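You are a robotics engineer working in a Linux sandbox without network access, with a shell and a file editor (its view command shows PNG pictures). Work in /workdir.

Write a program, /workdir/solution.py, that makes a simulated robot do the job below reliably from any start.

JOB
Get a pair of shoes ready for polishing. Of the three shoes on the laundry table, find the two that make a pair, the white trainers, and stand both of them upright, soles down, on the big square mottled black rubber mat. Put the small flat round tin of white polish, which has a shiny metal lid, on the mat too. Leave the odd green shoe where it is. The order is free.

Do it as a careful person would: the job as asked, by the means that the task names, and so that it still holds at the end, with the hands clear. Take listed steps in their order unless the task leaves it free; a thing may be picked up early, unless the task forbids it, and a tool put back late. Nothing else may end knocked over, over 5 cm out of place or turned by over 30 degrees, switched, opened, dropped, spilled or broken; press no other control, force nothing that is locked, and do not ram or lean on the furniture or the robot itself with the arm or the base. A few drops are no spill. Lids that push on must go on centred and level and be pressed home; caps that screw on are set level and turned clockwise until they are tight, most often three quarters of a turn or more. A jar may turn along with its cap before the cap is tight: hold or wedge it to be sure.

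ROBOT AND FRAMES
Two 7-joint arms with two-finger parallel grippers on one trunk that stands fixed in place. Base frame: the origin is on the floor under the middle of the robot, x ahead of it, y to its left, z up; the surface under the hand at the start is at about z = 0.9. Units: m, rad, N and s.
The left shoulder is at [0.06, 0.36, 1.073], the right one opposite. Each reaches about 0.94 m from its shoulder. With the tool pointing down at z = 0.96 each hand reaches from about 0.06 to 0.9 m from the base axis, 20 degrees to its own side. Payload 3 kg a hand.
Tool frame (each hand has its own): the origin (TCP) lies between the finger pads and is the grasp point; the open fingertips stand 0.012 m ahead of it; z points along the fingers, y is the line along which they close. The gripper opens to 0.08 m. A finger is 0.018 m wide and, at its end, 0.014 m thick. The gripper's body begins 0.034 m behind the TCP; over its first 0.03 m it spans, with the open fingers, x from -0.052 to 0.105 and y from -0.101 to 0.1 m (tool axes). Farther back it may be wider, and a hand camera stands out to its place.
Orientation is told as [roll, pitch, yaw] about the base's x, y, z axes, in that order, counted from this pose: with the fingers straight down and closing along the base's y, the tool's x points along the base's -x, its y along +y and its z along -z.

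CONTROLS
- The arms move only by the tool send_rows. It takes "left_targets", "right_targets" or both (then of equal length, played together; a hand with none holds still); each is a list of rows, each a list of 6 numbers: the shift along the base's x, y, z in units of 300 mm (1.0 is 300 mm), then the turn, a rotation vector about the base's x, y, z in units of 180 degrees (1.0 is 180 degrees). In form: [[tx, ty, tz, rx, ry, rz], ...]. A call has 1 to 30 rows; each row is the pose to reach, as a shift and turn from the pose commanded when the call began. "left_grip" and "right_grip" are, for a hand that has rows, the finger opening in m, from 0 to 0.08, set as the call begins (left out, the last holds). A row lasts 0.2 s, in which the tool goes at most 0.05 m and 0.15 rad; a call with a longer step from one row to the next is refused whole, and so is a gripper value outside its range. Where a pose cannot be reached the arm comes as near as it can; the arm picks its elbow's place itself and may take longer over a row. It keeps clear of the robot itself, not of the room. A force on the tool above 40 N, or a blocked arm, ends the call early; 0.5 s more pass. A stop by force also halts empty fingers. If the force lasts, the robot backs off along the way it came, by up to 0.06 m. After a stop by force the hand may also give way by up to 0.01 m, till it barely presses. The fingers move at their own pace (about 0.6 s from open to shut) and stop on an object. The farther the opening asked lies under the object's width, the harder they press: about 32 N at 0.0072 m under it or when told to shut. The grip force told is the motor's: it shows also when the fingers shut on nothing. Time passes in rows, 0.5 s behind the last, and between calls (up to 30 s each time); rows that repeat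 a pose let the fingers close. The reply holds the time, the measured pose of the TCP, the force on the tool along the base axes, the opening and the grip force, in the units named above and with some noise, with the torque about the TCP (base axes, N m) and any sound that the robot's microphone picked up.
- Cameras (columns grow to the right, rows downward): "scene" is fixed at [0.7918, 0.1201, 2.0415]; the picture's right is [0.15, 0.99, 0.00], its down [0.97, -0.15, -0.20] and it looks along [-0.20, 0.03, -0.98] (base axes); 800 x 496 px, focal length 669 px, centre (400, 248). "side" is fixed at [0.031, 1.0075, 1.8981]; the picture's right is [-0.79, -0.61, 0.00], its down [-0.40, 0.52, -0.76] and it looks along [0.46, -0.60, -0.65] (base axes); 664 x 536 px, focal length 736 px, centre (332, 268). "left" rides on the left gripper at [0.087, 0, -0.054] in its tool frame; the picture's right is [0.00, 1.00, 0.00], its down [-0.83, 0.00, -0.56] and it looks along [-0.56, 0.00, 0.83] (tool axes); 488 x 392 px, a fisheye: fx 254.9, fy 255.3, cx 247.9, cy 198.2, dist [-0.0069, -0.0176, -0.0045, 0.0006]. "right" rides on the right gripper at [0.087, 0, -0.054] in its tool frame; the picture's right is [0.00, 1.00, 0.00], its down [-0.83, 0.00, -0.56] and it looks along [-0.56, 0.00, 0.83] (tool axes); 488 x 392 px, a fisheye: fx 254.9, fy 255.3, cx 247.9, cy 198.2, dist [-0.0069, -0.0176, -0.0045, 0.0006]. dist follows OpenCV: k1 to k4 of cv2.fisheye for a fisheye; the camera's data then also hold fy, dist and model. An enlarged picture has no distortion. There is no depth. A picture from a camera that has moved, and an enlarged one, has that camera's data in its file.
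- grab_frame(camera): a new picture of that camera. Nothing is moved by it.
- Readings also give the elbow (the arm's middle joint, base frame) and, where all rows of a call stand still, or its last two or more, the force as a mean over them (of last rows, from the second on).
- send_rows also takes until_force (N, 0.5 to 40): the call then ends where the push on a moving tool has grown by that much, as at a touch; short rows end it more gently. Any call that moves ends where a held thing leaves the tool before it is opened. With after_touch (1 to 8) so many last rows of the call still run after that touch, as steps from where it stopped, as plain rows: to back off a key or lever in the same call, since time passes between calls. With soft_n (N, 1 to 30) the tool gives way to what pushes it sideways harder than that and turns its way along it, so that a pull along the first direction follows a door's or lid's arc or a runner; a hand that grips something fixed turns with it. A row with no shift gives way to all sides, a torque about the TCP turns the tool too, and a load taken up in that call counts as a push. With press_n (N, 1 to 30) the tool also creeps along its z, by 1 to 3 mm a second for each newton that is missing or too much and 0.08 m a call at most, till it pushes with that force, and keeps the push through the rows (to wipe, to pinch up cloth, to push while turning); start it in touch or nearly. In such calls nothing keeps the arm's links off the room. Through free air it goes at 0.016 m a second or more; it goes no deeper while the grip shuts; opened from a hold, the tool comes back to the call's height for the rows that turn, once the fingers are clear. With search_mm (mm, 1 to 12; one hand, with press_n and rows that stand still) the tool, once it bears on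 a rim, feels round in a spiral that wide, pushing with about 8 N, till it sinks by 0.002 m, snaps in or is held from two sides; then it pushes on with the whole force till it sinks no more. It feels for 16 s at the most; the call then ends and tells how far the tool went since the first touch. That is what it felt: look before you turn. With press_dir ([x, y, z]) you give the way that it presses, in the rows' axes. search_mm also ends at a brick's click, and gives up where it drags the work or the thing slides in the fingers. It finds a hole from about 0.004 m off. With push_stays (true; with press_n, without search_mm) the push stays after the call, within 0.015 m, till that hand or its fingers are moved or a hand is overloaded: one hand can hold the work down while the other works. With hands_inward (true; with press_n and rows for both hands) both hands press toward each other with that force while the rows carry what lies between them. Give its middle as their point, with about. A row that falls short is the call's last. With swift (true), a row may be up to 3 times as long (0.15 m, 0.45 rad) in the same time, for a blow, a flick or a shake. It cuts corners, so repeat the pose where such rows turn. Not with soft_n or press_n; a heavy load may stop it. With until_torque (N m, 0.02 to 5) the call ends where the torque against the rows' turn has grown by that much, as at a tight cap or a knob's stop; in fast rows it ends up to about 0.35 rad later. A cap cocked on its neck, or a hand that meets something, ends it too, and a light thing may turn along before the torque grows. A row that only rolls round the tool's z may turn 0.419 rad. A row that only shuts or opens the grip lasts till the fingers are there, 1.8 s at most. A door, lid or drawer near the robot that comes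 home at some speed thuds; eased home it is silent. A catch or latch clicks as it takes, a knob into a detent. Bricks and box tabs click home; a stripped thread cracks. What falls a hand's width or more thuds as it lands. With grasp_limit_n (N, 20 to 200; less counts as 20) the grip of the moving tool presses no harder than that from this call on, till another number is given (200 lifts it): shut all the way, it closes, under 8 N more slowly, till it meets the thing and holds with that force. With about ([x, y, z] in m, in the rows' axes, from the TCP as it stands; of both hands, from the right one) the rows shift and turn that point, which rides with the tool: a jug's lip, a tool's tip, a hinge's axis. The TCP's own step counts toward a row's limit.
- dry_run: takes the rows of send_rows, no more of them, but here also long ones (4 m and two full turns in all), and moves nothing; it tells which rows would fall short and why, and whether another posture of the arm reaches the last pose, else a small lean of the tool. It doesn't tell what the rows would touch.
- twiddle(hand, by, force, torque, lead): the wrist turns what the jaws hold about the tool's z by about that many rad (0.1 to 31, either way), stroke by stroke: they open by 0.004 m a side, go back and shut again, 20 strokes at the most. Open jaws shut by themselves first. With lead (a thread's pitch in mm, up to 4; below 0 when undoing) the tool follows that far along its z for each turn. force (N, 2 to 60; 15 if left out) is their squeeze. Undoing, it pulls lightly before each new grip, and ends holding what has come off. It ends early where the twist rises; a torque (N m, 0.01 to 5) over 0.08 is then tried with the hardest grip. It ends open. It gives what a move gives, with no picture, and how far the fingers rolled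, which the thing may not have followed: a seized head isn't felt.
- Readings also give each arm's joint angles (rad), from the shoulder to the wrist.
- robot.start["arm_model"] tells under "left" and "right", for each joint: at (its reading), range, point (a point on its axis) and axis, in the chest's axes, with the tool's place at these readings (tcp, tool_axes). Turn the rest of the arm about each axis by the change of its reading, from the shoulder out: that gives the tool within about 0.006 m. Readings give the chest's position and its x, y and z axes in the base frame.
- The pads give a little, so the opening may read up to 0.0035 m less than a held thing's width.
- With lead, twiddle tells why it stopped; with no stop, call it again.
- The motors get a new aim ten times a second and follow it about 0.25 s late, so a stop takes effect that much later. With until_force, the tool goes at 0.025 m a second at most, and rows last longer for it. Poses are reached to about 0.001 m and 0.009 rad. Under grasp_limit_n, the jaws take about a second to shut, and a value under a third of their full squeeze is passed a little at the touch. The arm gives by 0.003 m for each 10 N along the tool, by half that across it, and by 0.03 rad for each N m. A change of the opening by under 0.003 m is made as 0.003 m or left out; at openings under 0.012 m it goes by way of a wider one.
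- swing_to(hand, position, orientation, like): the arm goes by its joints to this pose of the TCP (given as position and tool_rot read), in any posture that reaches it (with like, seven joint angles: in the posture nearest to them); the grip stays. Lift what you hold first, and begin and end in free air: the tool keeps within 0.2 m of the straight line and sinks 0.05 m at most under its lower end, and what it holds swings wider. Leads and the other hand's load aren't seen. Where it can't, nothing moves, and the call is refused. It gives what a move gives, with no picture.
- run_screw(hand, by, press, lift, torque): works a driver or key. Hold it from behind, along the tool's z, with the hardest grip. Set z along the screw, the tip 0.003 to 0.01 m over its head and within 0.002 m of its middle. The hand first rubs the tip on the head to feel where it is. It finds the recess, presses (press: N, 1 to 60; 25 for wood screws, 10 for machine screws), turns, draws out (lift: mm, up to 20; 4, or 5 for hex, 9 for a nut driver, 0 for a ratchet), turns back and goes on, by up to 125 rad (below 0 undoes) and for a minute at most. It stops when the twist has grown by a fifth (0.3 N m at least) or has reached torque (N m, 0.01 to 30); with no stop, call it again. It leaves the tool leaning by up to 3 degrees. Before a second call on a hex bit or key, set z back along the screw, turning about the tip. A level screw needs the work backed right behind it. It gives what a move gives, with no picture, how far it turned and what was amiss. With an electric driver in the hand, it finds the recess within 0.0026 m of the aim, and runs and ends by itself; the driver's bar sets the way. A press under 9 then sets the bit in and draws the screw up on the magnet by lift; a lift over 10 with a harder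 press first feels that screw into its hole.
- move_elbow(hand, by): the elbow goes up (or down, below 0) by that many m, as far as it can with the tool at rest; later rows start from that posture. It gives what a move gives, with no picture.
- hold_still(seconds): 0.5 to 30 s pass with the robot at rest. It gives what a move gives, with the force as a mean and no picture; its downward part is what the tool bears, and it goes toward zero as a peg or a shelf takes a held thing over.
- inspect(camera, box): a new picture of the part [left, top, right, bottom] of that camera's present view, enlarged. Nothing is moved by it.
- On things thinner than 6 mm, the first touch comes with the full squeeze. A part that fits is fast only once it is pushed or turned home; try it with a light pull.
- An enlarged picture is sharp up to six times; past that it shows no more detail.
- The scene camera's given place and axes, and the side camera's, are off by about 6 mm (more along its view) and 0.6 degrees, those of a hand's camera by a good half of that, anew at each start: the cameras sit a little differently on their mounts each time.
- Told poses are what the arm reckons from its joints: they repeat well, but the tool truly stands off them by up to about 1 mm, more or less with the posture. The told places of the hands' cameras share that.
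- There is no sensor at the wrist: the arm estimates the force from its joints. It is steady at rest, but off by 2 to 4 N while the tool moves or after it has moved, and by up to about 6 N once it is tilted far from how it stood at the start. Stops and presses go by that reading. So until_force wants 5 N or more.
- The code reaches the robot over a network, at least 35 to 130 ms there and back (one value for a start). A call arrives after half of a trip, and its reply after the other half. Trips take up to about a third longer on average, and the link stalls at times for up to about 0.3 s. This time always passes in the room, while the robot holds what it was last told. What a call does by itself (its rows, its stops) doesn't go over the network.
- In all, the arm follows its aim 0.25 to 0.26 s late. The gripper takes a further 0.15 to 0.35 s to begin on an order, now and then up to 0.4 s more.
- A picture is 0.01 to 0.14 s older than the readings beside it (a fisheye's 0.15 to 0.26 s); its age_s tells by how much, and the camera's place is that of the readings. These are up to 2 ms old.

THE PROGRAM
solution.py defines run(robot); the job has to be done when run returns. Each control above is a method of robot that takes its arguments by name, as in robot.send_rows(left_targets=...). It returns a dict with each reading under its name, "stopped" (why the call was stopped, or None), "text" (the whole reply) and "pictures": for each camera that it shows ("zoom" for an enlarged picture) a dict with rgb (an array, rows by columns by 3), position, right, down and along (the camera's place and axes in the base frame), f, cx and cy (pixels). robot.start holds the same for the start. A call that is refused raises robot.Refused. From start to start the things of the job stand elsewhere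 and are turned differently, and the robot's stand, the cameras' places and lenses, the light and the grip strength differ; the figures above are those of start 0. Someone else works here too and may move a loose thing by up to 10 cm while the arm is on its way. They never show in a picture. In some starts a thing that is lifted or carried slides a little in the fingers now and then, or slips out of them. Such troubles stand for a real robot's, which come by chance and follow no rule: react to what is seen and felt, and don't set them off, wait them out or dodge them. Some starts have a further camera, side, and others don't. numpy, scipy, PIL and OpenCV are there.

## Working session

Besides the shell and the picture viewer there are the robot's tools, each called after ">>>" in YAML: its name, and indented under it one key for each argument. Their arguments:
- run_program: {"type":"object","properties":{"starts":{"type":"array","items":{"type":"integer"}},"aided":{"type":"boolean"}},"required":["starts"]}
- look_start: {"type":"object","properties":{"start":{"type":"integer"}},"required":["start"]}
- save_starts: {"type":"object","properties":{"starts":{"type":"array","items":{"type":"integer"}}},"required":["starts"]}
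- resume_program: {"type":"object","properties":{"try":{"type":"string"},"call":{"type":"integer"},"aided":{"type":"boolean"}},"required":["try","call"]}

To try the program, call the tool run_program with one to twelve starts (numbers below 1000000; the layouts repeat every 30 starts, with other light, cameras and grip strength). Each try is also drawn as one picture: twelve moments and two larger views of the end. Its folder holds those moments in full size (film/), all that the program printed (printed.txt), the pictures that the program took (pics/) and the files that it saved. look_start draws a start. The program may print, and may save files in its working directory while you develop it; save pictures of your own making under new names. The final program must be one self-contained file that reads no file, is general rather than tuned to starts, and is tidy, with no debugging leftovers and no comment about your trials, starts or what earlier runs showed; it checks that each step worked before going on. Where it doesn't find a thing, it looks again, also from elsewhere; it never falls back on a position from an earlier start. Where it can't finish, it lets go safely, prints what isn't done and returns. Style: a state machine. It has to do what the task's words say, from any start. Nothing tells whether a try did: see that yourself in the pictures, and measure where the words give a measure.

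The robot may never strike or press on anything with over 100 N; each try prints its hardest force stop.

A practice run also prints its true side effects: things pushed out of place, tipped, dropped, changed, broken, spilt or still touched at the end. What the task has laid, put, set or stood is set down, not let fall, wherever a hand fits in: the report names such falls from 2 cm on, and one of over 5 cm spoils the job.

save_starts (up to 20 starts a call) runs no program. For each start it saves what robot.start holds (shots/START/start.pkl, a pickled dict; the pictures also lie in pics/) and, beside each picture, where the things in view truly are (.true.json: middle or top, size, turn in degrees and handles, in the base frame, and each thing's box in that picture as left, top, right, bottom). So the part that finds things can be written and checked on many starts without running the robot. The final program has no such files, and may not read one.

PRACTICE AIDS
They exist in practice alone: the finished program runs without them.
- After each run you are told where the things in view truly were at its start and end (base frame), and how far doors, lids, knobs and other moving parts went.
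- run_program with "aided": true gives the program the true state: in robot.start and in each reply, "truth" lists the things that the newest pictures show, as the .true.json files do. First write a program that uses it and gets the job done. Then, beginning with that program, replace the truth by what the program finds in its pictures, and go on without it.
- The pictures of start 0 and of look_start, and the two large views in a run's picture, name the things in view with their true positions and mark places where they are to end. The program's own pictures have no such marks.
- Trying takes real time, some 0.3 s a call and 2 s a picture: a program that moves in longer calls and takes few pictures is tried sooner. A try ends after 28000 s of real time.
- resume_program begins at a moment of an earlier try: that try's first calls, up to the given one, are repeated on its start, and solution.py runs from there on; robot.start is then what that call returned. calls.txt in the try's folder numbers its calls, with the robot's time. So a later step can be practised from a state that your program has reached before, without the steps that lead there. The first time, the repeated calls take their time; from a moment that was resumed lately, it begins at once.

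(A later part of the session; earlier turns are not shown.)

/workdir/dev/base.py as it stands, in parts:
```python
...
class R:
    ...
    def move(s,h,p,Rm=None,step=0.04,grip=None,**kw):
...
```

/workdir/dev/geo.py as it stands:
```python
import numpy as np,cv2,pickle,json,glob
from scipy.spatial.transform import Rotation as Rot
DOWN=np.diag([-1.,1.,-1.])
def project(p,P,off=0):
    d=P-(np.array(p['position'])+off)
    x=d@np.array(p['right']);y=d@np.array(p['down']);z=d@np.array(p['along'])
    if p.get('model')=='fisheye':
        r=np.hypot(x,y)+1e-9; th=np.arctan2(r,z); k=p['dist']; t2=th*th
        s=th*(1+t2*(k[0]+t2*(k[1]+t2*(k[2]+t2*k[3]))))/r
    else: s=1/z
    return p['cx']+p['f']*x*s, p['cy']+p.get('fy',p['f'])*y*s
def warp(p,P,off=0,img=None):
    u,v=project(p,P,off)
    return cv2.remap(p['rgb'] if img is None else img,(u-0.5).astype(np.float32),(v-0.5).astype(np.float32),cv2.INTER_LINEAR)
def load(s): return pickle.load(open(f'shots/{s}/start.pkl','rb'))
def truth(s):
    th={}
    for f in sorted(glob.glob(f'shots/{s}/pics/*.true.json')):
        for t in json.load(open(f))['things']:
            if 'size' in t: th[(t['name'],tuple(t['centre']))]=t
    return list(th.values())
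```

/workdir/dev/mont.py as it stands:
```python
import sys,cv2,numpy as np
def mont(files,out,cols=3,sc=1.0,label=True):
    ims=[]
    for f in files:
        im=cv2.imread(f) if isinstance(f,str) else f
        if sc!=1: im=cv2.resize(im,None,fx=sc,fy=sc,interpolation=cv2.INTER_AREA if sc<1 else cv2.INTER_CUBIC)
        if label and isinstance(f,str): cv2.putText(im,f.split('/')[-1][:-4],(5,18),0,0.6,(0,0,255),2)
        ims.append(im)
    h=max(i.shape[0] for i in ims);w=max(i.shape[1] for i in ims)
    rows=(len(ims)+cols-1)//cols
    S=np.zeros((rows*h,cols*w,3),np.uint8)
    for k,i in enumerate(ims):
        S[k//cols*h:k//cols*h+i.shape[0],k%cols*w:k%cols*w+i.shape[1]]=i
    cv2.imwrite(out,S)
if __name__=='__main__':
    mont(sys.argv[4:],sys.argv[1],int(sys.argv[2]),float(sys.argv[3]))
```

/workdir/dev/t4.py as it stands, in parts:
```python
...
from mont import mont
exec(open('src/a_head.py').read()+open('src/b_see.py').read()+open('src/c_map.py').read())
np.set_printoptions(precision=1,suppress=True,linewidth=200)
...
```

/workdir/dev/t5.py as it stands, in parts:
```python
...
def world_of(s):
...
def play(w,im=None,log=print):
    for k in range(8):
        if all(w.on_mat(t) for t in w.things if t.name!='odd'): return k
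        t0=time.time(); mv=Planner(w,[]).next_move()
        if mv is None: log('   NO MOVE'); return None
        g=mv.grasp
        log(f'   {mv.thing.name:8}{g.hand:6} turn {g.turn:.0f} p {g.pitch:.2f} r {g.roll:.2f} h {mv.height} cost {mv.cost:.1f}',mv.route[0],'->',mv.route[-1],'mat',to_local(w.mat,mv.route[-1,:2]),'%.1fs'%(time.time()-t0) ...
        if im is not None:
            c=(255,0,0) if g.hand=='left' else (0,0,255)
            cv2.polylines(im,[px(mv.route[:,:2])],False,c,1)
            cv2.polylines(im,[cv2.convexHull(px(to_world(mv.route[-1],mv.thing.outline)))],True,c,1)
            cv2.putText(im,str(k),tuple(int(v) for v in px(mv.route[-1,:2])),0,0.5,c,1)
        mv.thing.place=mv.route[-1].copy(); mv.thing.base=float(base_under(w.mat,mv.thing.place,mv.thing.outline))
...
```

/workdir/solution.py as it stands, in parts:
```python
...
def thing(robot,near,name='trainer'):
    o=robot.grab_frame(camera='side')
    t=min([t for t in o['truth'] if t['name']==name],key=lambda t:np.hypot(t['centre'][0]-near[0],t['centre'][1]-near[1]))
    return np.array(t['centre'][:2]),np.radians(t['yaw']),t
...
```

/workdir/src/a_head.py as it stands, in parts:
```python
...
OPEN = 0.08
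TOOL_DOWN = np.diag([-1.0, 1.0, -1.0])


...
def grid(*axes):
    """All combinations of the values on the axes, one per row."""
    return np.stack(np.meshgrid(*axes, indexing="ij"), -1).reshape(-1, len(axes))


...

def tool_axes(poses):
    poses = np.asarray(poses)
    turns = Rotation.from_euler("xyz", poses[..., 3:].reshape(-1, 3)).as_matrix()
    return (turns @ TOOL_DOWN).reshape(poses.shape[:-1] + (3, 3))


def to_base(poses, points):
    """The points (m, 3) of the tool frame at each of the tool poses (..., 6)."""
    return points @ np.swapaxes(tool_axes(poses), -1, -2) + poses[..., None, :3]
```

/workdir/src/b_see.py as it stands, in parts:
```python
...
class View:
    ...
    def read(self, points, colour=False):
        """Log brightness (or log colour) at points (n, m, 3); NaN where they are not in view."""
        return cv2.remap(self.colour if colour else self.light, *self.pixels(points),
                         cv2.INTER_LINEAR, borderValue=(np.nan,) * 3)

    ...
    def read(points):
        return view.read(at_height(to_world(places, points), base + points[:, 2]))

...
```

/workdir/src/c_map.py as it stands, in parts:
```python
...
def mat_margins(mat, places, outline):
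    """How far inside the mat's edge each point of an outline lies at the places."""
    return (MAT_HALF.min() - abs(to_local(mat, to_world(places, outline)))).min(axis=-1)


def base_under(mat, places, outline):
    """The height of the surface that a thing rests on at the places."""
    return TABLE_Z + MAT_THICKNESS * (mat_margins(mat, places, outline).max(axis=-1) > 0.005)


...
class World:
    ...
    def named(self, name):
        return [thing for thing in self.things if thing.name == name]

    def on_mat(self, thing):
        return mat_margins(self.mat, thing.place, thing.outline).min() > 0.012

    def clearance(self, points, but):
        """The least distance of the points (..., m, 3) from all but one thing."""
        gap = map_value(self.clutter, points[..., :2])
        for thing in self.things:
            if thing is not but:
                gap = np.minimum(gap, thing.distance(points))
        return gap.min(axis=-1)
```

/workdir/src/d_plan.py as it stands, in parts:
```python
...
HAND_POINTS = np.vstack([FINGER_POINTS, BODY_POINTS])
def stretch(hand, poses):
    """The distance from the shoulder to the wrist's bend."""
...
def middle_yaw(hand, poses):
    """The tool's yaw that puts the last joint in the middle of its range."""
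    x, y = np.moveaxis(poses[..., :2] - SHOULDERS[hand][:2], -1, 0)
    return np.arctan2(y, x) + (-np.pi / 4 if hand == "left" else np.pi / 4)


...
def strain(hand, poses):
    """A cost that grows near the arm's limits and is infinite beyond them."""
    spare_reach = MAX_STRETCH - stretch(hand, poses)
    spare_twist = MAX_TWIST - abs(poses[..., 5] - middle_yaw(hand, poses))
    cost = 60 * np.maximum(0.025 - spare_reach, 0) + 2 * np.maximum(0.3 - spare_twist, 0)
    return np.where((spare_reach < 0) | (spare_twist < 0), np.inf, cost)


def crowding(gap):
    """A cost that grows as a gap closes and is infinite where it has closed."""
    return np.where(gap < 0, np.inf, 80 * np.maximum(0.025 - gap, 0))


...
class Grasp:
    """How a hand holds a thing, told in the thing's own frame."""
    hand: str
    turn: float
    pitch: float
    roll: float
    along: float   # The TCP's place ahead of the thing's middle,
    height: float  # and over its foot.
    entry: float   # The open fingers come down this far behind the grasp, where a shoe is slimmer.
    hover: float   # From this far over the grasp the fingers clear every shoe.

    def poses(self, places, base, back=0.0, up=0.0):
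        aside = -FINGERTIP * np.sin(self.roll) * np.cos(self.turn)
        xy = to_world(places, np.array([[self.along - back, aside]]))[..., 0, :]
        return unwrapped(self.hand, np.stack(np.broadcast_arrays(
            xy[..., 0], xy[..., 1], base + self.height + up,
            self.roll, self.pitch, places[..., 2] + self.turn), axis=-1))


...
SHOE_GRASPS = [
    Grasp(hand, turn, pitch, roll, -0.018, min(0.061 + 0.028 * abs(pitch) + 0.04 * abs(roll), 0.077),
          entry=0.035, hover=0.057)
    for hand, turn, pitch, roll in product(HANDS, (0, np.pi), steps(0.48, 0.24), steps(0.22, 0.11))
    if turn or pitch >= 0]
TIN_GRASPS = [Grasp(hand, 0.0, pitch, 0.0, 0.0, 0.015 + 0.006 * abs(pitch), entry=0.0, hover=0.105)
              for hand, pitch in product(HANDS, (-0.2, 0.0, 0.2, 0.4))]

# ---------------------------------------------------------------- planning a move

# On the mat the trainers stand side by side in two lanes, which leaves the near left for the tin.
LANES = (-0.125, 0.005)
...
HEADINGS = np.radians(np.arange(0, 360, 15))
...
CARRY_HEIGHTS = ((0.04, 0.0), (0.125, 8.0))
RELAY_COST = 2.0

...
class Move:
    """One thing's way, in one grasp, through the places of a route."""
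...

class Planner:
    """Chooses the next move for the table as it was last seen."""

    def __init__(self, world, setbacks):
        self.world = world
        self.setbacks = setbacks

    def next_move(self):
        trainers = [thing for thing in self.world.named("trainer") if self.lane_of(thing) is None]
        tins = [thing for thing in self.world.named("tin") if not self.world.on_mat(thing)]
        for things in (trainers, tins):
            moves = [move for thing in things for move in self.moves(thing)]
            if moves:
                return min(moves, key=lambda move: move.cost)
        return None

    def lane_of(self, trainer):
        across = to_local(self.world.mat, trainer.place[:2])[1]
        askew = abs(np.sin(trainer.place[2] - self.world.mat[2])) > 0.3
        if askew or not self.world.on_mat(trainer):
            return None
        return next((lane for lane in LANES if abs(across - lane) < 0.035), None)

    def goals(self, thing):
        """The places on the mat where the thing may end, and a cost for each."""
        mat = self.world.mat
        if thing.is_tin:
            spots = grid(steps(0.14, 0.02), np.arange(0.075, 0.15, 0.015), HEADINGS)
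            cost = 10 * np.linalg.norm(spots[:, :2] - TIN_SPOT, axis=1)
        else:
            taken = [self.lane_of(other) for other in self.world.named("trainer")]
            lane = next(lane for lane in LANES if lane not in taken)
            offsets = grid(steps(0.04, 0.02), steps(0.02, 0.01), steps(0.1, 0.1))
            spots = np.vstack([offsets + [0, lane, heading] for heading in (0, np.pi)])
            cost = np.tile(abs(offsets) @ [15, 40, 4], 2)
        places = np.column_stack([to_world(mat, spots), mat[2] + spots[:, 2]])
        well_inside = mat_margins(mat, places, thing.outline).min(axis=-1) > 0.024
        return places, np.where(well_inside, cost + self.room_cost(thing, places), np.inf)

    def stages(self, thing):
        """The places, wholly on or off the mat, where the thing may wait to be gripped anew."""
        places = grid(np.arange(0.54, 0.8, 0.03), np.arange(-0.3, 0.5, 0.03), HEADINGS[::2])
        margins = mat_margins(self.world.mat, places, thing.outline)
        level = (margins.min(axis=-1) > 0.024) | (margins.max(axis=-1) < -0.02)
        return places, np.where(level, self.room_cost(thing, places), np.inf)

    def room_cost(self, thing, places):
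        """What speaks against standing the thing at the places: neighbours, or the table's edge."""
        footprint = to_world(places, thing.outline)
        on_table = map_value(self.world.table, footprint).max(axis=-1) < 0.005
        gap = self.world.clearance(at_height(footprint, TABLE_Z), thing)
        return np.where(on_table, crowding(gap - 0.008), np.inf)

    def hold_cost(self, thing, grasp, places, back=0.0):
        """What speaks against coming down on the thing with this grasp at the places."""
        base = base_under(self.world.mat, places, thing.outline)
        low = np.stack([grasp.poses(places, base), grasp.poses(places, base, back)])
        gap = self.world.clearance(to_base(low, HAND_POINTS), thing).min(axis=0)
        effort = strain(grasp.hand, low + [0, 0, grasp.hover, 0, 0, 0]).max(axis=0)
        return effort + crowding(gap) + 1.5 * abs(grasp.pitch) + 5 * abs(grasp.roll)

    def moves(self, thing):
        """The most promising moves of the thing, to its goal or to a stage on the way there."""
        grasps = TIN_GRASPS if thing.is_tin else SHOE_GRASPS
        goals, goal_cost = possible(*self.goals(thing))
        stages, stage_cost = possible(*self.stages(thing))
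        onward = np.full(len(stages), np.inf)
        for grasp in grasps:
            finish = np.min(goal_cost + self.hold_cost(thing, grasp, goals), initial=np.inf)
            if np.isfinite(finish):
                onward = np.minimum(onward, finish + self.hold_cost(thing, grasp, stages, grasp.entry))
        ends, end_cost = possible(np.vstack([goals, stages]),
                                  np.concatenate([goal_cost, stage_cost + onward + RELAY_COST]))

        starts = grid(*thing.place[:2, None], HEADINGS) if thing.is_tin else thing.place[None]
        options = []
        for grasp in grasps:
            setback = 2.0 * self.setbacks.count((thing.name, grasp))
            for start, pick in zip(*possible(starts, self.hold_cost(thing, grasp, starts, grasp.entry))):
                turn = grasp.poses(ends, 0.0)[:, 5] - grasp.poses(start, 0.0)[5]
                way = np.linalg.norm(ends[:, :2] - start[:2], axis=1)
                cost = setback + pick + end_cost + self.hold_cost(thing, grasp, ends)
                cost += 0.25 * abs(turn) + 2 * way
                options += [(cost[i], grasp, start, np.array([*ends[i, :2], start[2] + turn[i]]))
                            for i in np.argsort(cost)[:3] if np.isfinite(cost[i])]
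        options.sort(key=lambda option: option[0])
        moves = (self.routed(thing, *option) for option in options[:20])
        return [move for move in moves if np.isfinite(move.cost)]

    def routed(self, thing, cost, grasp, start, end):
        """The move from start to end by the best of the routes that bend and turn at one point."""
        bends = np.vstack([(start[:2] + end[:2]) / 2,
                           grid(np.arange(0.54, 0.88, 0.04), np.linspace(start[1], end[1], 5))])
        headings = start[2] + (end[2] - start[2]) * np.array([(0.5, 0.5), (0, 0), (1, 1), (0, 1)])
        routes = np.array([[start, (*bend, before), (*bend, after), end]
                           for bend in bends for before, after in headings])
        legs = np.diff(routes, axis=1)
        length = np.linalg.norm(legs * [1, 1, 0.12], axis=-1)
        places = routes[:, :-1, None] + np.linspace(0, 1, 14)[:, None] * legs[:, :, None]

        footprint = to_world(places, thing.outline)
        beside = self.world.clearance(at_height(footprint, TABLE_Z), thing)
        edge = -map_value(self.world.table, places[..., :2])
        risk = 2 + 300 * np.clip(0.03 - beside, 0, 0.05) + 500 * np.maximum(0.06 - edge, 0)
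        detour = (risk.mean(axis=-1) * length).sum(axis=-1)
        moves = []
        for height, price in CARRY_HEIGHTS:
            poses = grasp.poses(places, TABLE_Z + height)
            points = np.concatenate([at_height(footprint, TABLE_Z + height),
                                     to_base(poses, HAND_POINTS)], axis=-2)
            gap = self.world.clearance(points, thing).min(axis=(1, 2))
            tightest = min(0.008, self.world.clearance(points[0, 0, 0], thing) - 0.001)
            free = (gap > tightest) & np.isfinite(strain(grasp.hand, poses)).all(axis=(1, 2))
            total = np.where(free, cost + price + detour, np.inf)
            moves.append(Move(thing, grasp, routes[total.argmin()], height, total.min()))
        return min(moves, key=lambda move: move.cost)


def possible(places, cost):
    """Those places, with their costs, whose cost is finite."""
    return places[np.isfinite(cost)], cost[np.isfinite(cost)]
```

```bash
cd /workdir; python3 - <<'E'
s=open('src/d_plan.py').read()
a=s.index('class Planner:'); b=s.index('    def lane_of')
s=s[:a]+'''class Planner:
    """Chooses the next move for the table as it was last seen."""

    def __init__(self, world, failed_grasps, relays):
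        self.world = world
        self.failed_grasps = failed_grasps
        self.relay_cost = RELAY_COST * (1 + relays / 2)

    def next_move(self):
        trainers = [thing for thing in self.world.named("trainer") if self.lane_of(thing) is None]
        tins = [thing for thing in self.world.named("tin") if not self.world.on_mat(thing)]
        for things in (trainers, tins):
            moves = [move for thing in things for move in self.moves(thing, relay=False)]
            if not any(move.cost < 2 * self.relay_cost for move in moves):
                moves += [move for thing in things for move in self.moves(thing, relay=True)]
            if moves:
                return min(moves, key=lambda move: move.cost)
        return None

'''+s[b:]
s=s.replace('''        return places, np.where(well_inside, cost + self.room_cost(thing, places), np.inf)
''','''        return possible(places, np.where(well_inside, cost + self.room_cost(thing, places), np.inf))
''')
a=s.index('    def stages'); b=s.index('    def room_cost')
s=s[:a]+'''    def stages(self, thing):
        """The places, wholly on or off the mat, where the thing may wait to be gripped anew,
        and for each the cost of going on from there."""
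        places = grid(np.arange(0.54, 0.8, 0.03), np.arange(-0.3, 0.5, 0.03), HEADINGS[::2])
        margins = mat_margins(self.world.mat, places, thing.outline)
        level = (margins.min(axis=-1) > 0.024) | (margins.max(axis=-1) < -0.02)
        places, cost = possible(places, np.where(level, self.room_cost(thing, places), np.inf))
        goals, goal_cost = self.goals(thing)
        onward = np.full(len(places), np.inf)
        for grasp in grasps_for(thing):
            legs, _ = self.legs(thing, grasp, places, goals)
            onward = np.minimum(onward, np.min(legs + goal_cost, axis=1, initial=np.inf))
        return possible(places, cost + onward + self.relay_cost)

'''+s[b:]
a=s.index('    def hold_cost'); b=s.index('    def routed')
s=s[:a]+'''    def hold_cost(self, thing, grasp, places, back=0.0):
        """What speaks against coming down on the thing with this grasp at the places."""
        base = base_under(self.world.mat, places, thing.outline)
        low = np.stack([grasp.poses(places, base), grasp.poses(places, base, back)])
        cost = strain(grasp.hand, low + [0, 0, grasp.hover, 0, 0, 0]).max(axis=0)
        reached = np.isfinite(cost)
        gap = self.world.clearance(to_base(low[:, reached], HAND_POINTS), thing).min(axis=0)
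        cost[reached] += crowding(gap) + 1.5 * abs(grasp.pitch) + 5 * abs(grasp.roll)
        return cost

    def legs(self, thing, grasp, starts, ends):
        """From each start to each end in this grasp: the cost, and the turn of the hand."""
        turn = grasp.poses(ends, 0.0)[:, 5] - grasp.poses(starts, 0.0)[:, 5:]
        cost = 0.25 * abs(turn) + np.linalg.norm(ends[:, :2] - starts[:, None, :2], axis=-1)
        cost += self.hold_cost(thing, grasp, starts, grasp.entry)[:, None]
        cost += self.hold_cost(thing, grasp, ends)
        return cost + 1.5 * self.failed_grasps.count(grasp), turn

    def moves(self, thing, relay):
        """The most promising moves of the thing to its goal, or else to a stage on the way."""
        starts = grid(*thing.place[:2, None], HEADINGS) if thing.is_tin else thing.place[None]
        ends, end_cost = self.stages(thing) if relay else self.goals(thing)
        options = []
        for grasp in grasps_for(thing):
            cost, turn = self.legs(thing, grasp, starts, ends)
            cost += end_cost
            for i, j in zip(*np.unravel_index(np.argsort(cost, axis=None)[:5], cost.shape)):
                end = np.array([*ends[j, :2], starts[i, 2] + turn[i, j]])
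                options.append((cost[i, j], grasp, starts[i], end))
        options = sorted((option for option in options if np.isfinite(option[0])),
                         key=lambda option: option[0])
        moves = (self.routed(thing, relay, *option) for option in options[:16])
        return [move for move in moves if np.isfinite(move.cost)]

'''+s[b:]
s=s.replace('def routed(self, thing, cost,','def routed(self, thing, relay, cost,').replace('Move(thing, grasp, routes[total.argmin()], height, total.min())','Move(thing, grasp, routes[total.argmin()], height, relay, total.min())')
s=s.replace('    height: float\n    cost: float','    height: float\n    relay: bool\n    cost: float').replace('risk = 2 + 300','risk = 1 + 300').replace('RELAY_COST = 2.0','RELAY_COST = 3.0')
s=s.replace('''

# ---------------------------------------------------------------- planning a move''','''

def grasps_for(thing):
    return TIN_GRASPS if thing.is_tin else SHOE_GRASPS


# ---------------------------------------------------------------- planning a move''')
open('src/d_plan.py','w').write(s)
s=open('src/a_head.py').read()
a=s.index('def tool_axes'); b=s.index('def to_base')
s=s[:a]+'''def tool_axes(poses):
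    """The tool's x, y and z axes, as columns, at each of the tool poses (..., 6)."""
    angles = np.moveaxis(poses[..., 3:], -1, 0)
    (cr, cp, cy), (sr, sp, sy) = np.cos(angles), np.sin(angles)
    axes = np.array([[-cy * cp, cy * sp * sr - sy * cr, -cy * sp * cr - sy * sr],
                     [-sy * cp, sy * sp * sr + cy * cr, -sy * sp * cr + cy * sr],
                     [sp, cp * sr, -cp * cr]])
    return np.moveaxis(axes, (0, 1), (-2, -1))


'''+s[b:]
s=s.replace('TOOL_DOWN = np.diag([-1.0, 1.0, -1.0])\n','')
open('src/a_head.py','w').write(s)
s=open('dev/t5.py').read()
s=s.replace("Planner(w,[])","Planner(w,[],nr)").replace("    for k in range(8):","    nr=0\n    for k in range(8):").replace("g=mv.grasp\n","g=mv.grasp; nr+=mv.relay\n")
open('dev/t5.py','w').write(s)
exec(open('src/a_head.py').read())
p=np.random.randn(5,6); print(abs(tool_axes(p)-Rotation.from_euler('xyz',p[:,3:]).as_matrix()@np.diag([-1,1,-1])).max())
E
export OMP_NUM_THREADS=1 OPENBLAS_NUM_THREADS=1; time timeout 500 python3 dev/t5.py
```

```text
3.0531133177191805e-16
0
   trainer right  turn 0 p 0.00 r 0.00 h 0.04 cost 1.4 [0.56 0.21 1.94] -> [ 0.67 -0.31  3.14] mat [ 0.   -0.12] 3.6s
   trainer left   turn 0 p 0.00 r -0.11 h 0.04 cost 3.8 [ 0.75  0.34 -1.78] -> [ 0.63 -0.18 -0.  ] mat [-0.04  0.01] 2.1s
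   tin     left   turn 0 p -0.20 r 0.00 h 0.04 cost 3.3 [0.59 0.48 1.57] -> [ 0.57 -0.05 -1.05] mat [-0.1   0.14] 1.0s
1
   trainer right  turn 0 p 0.00 r -0.11 h 0.04 cost 3.1 [0.62 0.18 1.57] -> [ 0.71 -0.35  0.05] mat [-0.   -0.12] 2.2s
   trainer left   turn 3 p 0.24 r 0.22 h 0.04 cost 4.7 [0.78 0.21 1.17] -> [ 0.66 -0.22  0.05] mat [-0.04  0.01] 2.2s
   tin     left   turn 0 p 0.00 r 0.00 h 0.04 cost 3.1 [0.75 0.52 0.  ] -> [ 0.59 -0.09 -0.99] mat [-0.1   0.13] 1.1s
2
   trainer right  turn 0 p 0.00 r 0.00 h 0.04 cost 1.5 [0.57 0.17 1.57] -> [ 0.69 -0.36  0.  ] mat [ 0.   -0.12] 2.2s
   trainer left   turn 3 p 0.24 r 0.22 h 0.04 cost 4.6 [0.84 0.2  0.02] -> [ 0.65 -0.23 -0.  ] mat [-0.04  0.01] 2.2s
   tin     left   turn 0 p 0.00 r 0.00 h 0.04 cost 1.2 [0.53 0.42 4.97] -> [ 0.59 -0.1   4.97] mat [-0.1   0.14] 1.7s
3
   trainer right  turn 0 p 0.00 r -0.11 h 0.04 cost 3.6 [0.57 0.26 1.73] -> [ 0.72 -0.31  0.28] mat [-0.   -0.12] 1.6s
   trainer left   turn 3 p 0.24 r 0.22 h 0.04 cost 4.0 [ 0.84  0.24 -0.09] -> [ 0.68 -0.19  0.28] mat [0. 0.] 2.3s
   tin     left   turn 0 p 0.00 r 0.00 h 0.04 cost 1.4 [0.54 0.6  5.5 ] -> [ 0.55 -0.09  5.52] mat [-0.1   0.14] 1.8s
4
   trainer right  turn 3 p 0.00 r 0.00 h 0.04 cost 0.9 [ 0.63  0.06 -3.05] -> [ 0.69 -0.37 -3.14] mat [ 0.   -0.12] 2.3s
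   trainer left   turn 3 p 0.24 r 0.22 h 0.04 cost 5.5 [0.76 0.31 2.34] -> [ 0.65 -0.24  0.  ] mat [-0.04  0.01] 2.4s
   tin     left   turn 0 p 0.00 r 0.00 h 0.04 cost 1.3 [0.56 0.52 4.45] -> [ 0.59 -0.11  4.45] mat [-0.1   0.14] 1.8s
5
   trainer right  turn 0 p 0.00 r -0.11 h 0.04 cost 3.1 [0.57 0.14 1.57] -> [ 0.69 -0.4   0.  ] mat [ 0.   -0.12] 4.3s
   trainer right  turn 3 p 0.48 r 0.00 h 0.04 cost 4.9 [0.79 0.1  0.02] -> [ 0.69 -0.27  0.  ] mat [0.   0.01] 2.2s
   tin     left   turn 0 p 0.00 r 0.00 h 0.04 cost 1.8 [0.74 0.48 5.24] -> [ 0.59 -0.14  5.24] mat [-0.1   0.14] 1.7s
6
   trainer right  turn 0 p 0.00 r 0.00 h 0.04 cost 1.4 [0.55 0.   1.4 ] -> [ 0.65 -0.51  0.  ] mat [ 0.   -0.12] 4.1s
   trainer right  turn 3 p 0.48 r -0.11 h 0.04 cost 5.2 [ 0.81  0.06 -0.21] -> [ 0.65 -0.38 -3.14] mat [0.   0.01] 2.1s
   tin     left   turn 0 p -0.20 r 0.00 h 0.04 cost 2.1 [0.53 0.41 4.71] -> [ 0.55 -0.24  4.71] mat [-0.1   0.14] 1.6s
7
   trainer left   turn 0 p 0.00 r 0.00 h 0.04 cost 4.0 [0.8  0.26 0.82] -> [ 0.69 -0.03  0.52] mat [0.01 0.09] 9.2s
   trainer right  turn 0 p 0.00 r 0.00 h 0.04 cost 0.5 [ 0.69 -0.03  0.52] -> [ 0.72 -0.25  0.17] mat [-0.   -0.12] 4.2s
   trainer left   turn 3 p 0.00 r 0.11 h 0.04 cost 3.1 [0.59 0.28 1.57] -> [ 0.68 -0.12  0.17] mat [-0.02  0.  ] 2.2s
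   tin     left   turn 0 p 0.00 r 0.00 h 0.04 cost 1.1 [0.55 0.51 5.5 ] -> [ 0.58 -0.01  5.41] mat [-0.1   0.13] 1.7s
8
   trainer right  turn 0 p 0.00 r 0.00 h 0.04 cost 1.5 [0.61 0.18 1.78] -> [ 0.69 -0.3   3.14] mat [ 0.   -0.12] 2.2s
   trainer left   turn 0 p 0.00 r -0.11 h 0.04 cost 4.7 [ 0.78  0.37 -1.85] -> [ 0.65 -0.16  0.  ] mat [-0.04  0.02] 2.2s
   tin     left   turn 0 p -0.20 r 0.00 h 0.04 cost 5.5 [0.53 0.66 0.  ] -> [ 0.59 -0.04 -1.31] mat [-0.1   0.14] 1.1s
9
   trainer left   turn 3 p 0.48 r 0.00 h 0.04 cost 5.4 [0.86 0.28 0.59] -> [ 0.64 -0.29 -0.22] mat [-0.02 -0.11] 4.0s
   trainer left   turn 3 p 0.00 r 0.11 h 0.04 cost 4.0 [0.6  0.28 1.59] -> [ 0.65 -0.16 -0.12] mat [-0.02  0.02] 2.2s
   tin     left   turn 0 p 0.00 r 0.00 h 0.04 cost 2.4 [0.52 0.55 4.97] -> [ 0.55 -0.03  4.85] mat [-0.14  0.14] 1.7s
10
   trainer right  turn 0 p 0.00 r 0.00 h 0.04 cost 1.5 [0.57 0.14 1.57] -> [ 0.69 -0.4   0.  ] mat [ 0.   -0.12] 2.2s
   trainer left   turn 0 p 0.48 r 0.22 h 0.04 cost 7.0 [ 0.82  0.1  -1.82] -> [ 0.65 -0.25 -3.14] mat [-0.04  0.02] 4.1s
   tin     left   turn 0 p -0.20 r 0.00 h 0.04 cost 1.6 [0.68 0.16 4.71] -> [ 0.59 -0.14  4.71] mat [-0.1   0.14] 1.6s
11
   trainer right  turn 0 p 0.00 r 0.00 h 0.04 cost 2.7 [0.57 0.21 1.88] -> [ 0.69 -0.28  3.14] mat [ 0.   -0.13] 4.0s
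   trainer left   turn 3 p 0.00 r 0.11 h 0.04 cost 3.3 [0.78 0.25 1.15] -> [ 0.65 -0.15  0.  ] mat [-0.04  0.01] 2.1s
   tin     left   turn 0 p 0.00 r 0.00 h 0.04 cost 1.2 [0.64 0.45 0.  ] -> [ 0.59 -0.02 -1.05] mat [-0.1   0.14] 1.6s
12
   trainer right  turn 3 p -0.24 r 0.00 h 0.04 cost 2.2 [ 0.56  0.17 -1.92] -> [ 0.71 -0.39 -3.05] mat [-0.   -0.12] 2.2s
   trainer left   turn 0 p 0.24 r 0.00 h 0.04 cost 6.5 [ 0.8   0.35 -2.51] -> [ 0.63  0.03 -3.14] mat [-0.04  0.3 ] 5.6s
   trainer right  turn 0 p 0.00 r 0.11 h 0.04 cost 2.2 [ 0.63  0.03 -3.14] -> [ 0.69 -0.26 -3.05] mat [-0.    0.01] 2.3s
   tin     left   turn 0 p 0.00 r 0.00 h 0.04 cost 1.6 [0.6  0.4  1.05] -> [ 0.58 -0.14 -0.7 ] mat [-0.1   0.14] 1.7s
13
   trainer right  turn 0 p 0.00 r -0.11 h 0.04 cost 3.1 [0.56 0.18 1.48] -> [ 0.64 -0.36  0.03] mat [-0.   -0.12] 2.3s
   trainer left   turn 3 p -0.48 r -0.11 h 0.04 cost 4.3 [0.78 0.15 2.88] -> [ 0.64 -0.23  3.18] mat [0.   0.01] 2.1s
   tin     left   turn 0 p 0.00 r 0.00 h 0.04 cost 1.5 [0.53 0.41 5.24] -> [ 0.53 -0.1   5.27] mat [-0.1   0.14] 1.6s
14
   trainer right  turn 0 p 0.00 r -0.11 h 0.04 cost 3.4 [0.55 0.18 1.57] -> [ 0.67 -0.35  3.14] mat [ 0.   -0.12] 2.7s
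   trainer left   turn 0 p 0.00 r -0.22 h 0.04 cost 4.7 [ 0.69  0.16 -1.88] -> [ 0.63 -0.22  0.  ] mat [-0.04  0.01] 2.1s
   tin     left   turn 0 p 0.00 r 0.00 h 0.04 cost 1.5 [0.56 0.47 5.76] -> [ 0.57 -0.1   4.71] mat [-0.1   0.14] 1.6s
15
   trainer right  turn 3 p 0.00 r -0.11 h 0.04 cost 3.1 [ 0.56  0.17 -1.57] -> [ 0.69 -0.39 -3.14] mat [ 0.   -0.12] 4.2s
   trainer right  turn 0 p 0.00 r -0.22 h 0.04 cost 4.7 [0.74 0.11 2.13] -> [ 0.69 -0.26  0.  ] mat [0.   0.01] 2.1s
   tin     left   turn 0 p 0.00 r 0.00 h 0.04 cost 1.0 [0.7  0.36 5.24] -> [ 0.59 -0.13  5.24] mat [-0.1   0.14] 1.6s
16
   trainer left   turn 3 p 0.48 r 0.00 h 0.04 cost 4.7 [0.67 0.2  1.01] -> [ 0.63 -0.27 -0.08] mat [-0.02 -0.11] 2.2s
   tin     left   turn 0 p 0.00 r 0.00 h 0.04 cost 0.9 [0.63 0.39 4.97] -> [ 0.55 -0.03  4.99] mat [-0.1   0.14] 2.4s
   NO MOVE
17
   trainer right  turn 0 p 0.00 r 0.00 h 0.04 cost 2.6 [0.54 0.23 1.57] -> [ 0.66 -0.3   3.14] mat [ 0.   -0.12] 3.8s
   trainer left   turn 3 p 0.00 r 0.11 h 0.04 cost 3.4 [0.69 0.34 1.61] -> [ 0.64 -0.17  0.  ] mat [-0.02  0.01] 2.2s
   tin     left   turn 0 p 0.00 r 0.00 h 0.04 cost 1.2 [0.58 0.54 4.97] -> [ 0.56 -0.04  4.97] mat [-0.1   0.14] 1.6s
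18
   trainer left   turn 3 p 0.24 r 0.00 h 0.04 cost 2.9 [0.62 0.3  1.59] -> [ 0.63 -0.22 -0.02] mat [-0.02 -0.12] 4.1s
   trainer left   turn 3 p 0.00 r 0.00 h 0.04 cost 2.9 [0.79 0.33 1.9 ] -> [ 0.65 -0.09  3.12] mat [0.   0.01] 2.2s
   tin     left   turn 0 p 0.00 r 0.00 h 0.04 cost 2.0 [0.52 0.55 5.24] -> [0.55 0.04 5.22] mat [-0.1   0.14] 1.6s
19
   trainer right  turn 0 p 0.00 r -0.11 h 0.04 cost 3.0 [0.57 0.2  1.48] -> [ 0.69 -0.28  0.  ] mat [ 0.   -0.13] 3.5s
   trainer left   turn 3 p -0.24 r -0.11 h 0.04 cost 3.4 [ 0.8   0.18 -3.05] -> [ 0.67 -0.15 -3.14] mat [-0.02  0.01] 2.1s
   tin     left   turn 0 p 0.00 r 0.00 h 0.04 cost 0.7 [0.69 0.3  4.97] -> [ 0.59 -0.02  4.97] mat [-0.1   0.14] 1.6s
real	2m33.765s
user	2m24.461s
sys	0m8.491s
```

```bash
cd /workdir; cat > dev/t6.py <<'E'
import sys; sys.path.insert(0,'dev')
from t5 import *
w=world_of(16); t=max(w.named('trainer'),key=lambda t:t.place[0]); print(t.place)
for g in SHOE_GRASPS:
    if g.hand=='left':
        st=[float(stretch('left',g.poses(t.place,.9,b,u))) for b,u in((0,0),(0,.04),(0,.057),(.035,.057))]
        if st[0]<0.725:
            p=g.poses(t.place,.9)
            print(g.turn,g.pitch,g.roll,np.round(st,3).tolist(),p[5]-middle_yaw('left',p),w.clearance(to_base(p,HAND_POINTS),t))
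E
python3 dev/t6.py
```

```text
[ 0.9   0.21 -1.22]
0 0.0 0.22 [0.724, 0.73, 0.733, 0.716] -0.27594809819924704 0.004000000189989805
3.141592653589793 0.0 -0.22 [0.724, 0.73, 0.733, 0.716] 2.8656445553905456 0.004000000189989805
3.141592653589793 0.24 -0.22 [0.703, 0.708, 0.711, 0.695] 2.8656445553905456 0.00800000037997961
3.141592653589793 0.24 -0.11 [0.722, 0.727, 0.73, 0.715] 2.864894647796236 -0.004000000189989805
3.141592653589793 0.48 -0.22 [0.683, 0.687, 0.69, 0.676] 2.8656445553905456 0.012000000104308128
3.141592653589793 0.48 -0.11 [0.702, 0.707, 0.709, 0.696] 2.864894647796236 0.004000000189989805
3.141592653589793 0.48 0.0 [0.722, 0.727, 0.73, 0.717] 2.8641376130652683 -0.004000000189989805
```

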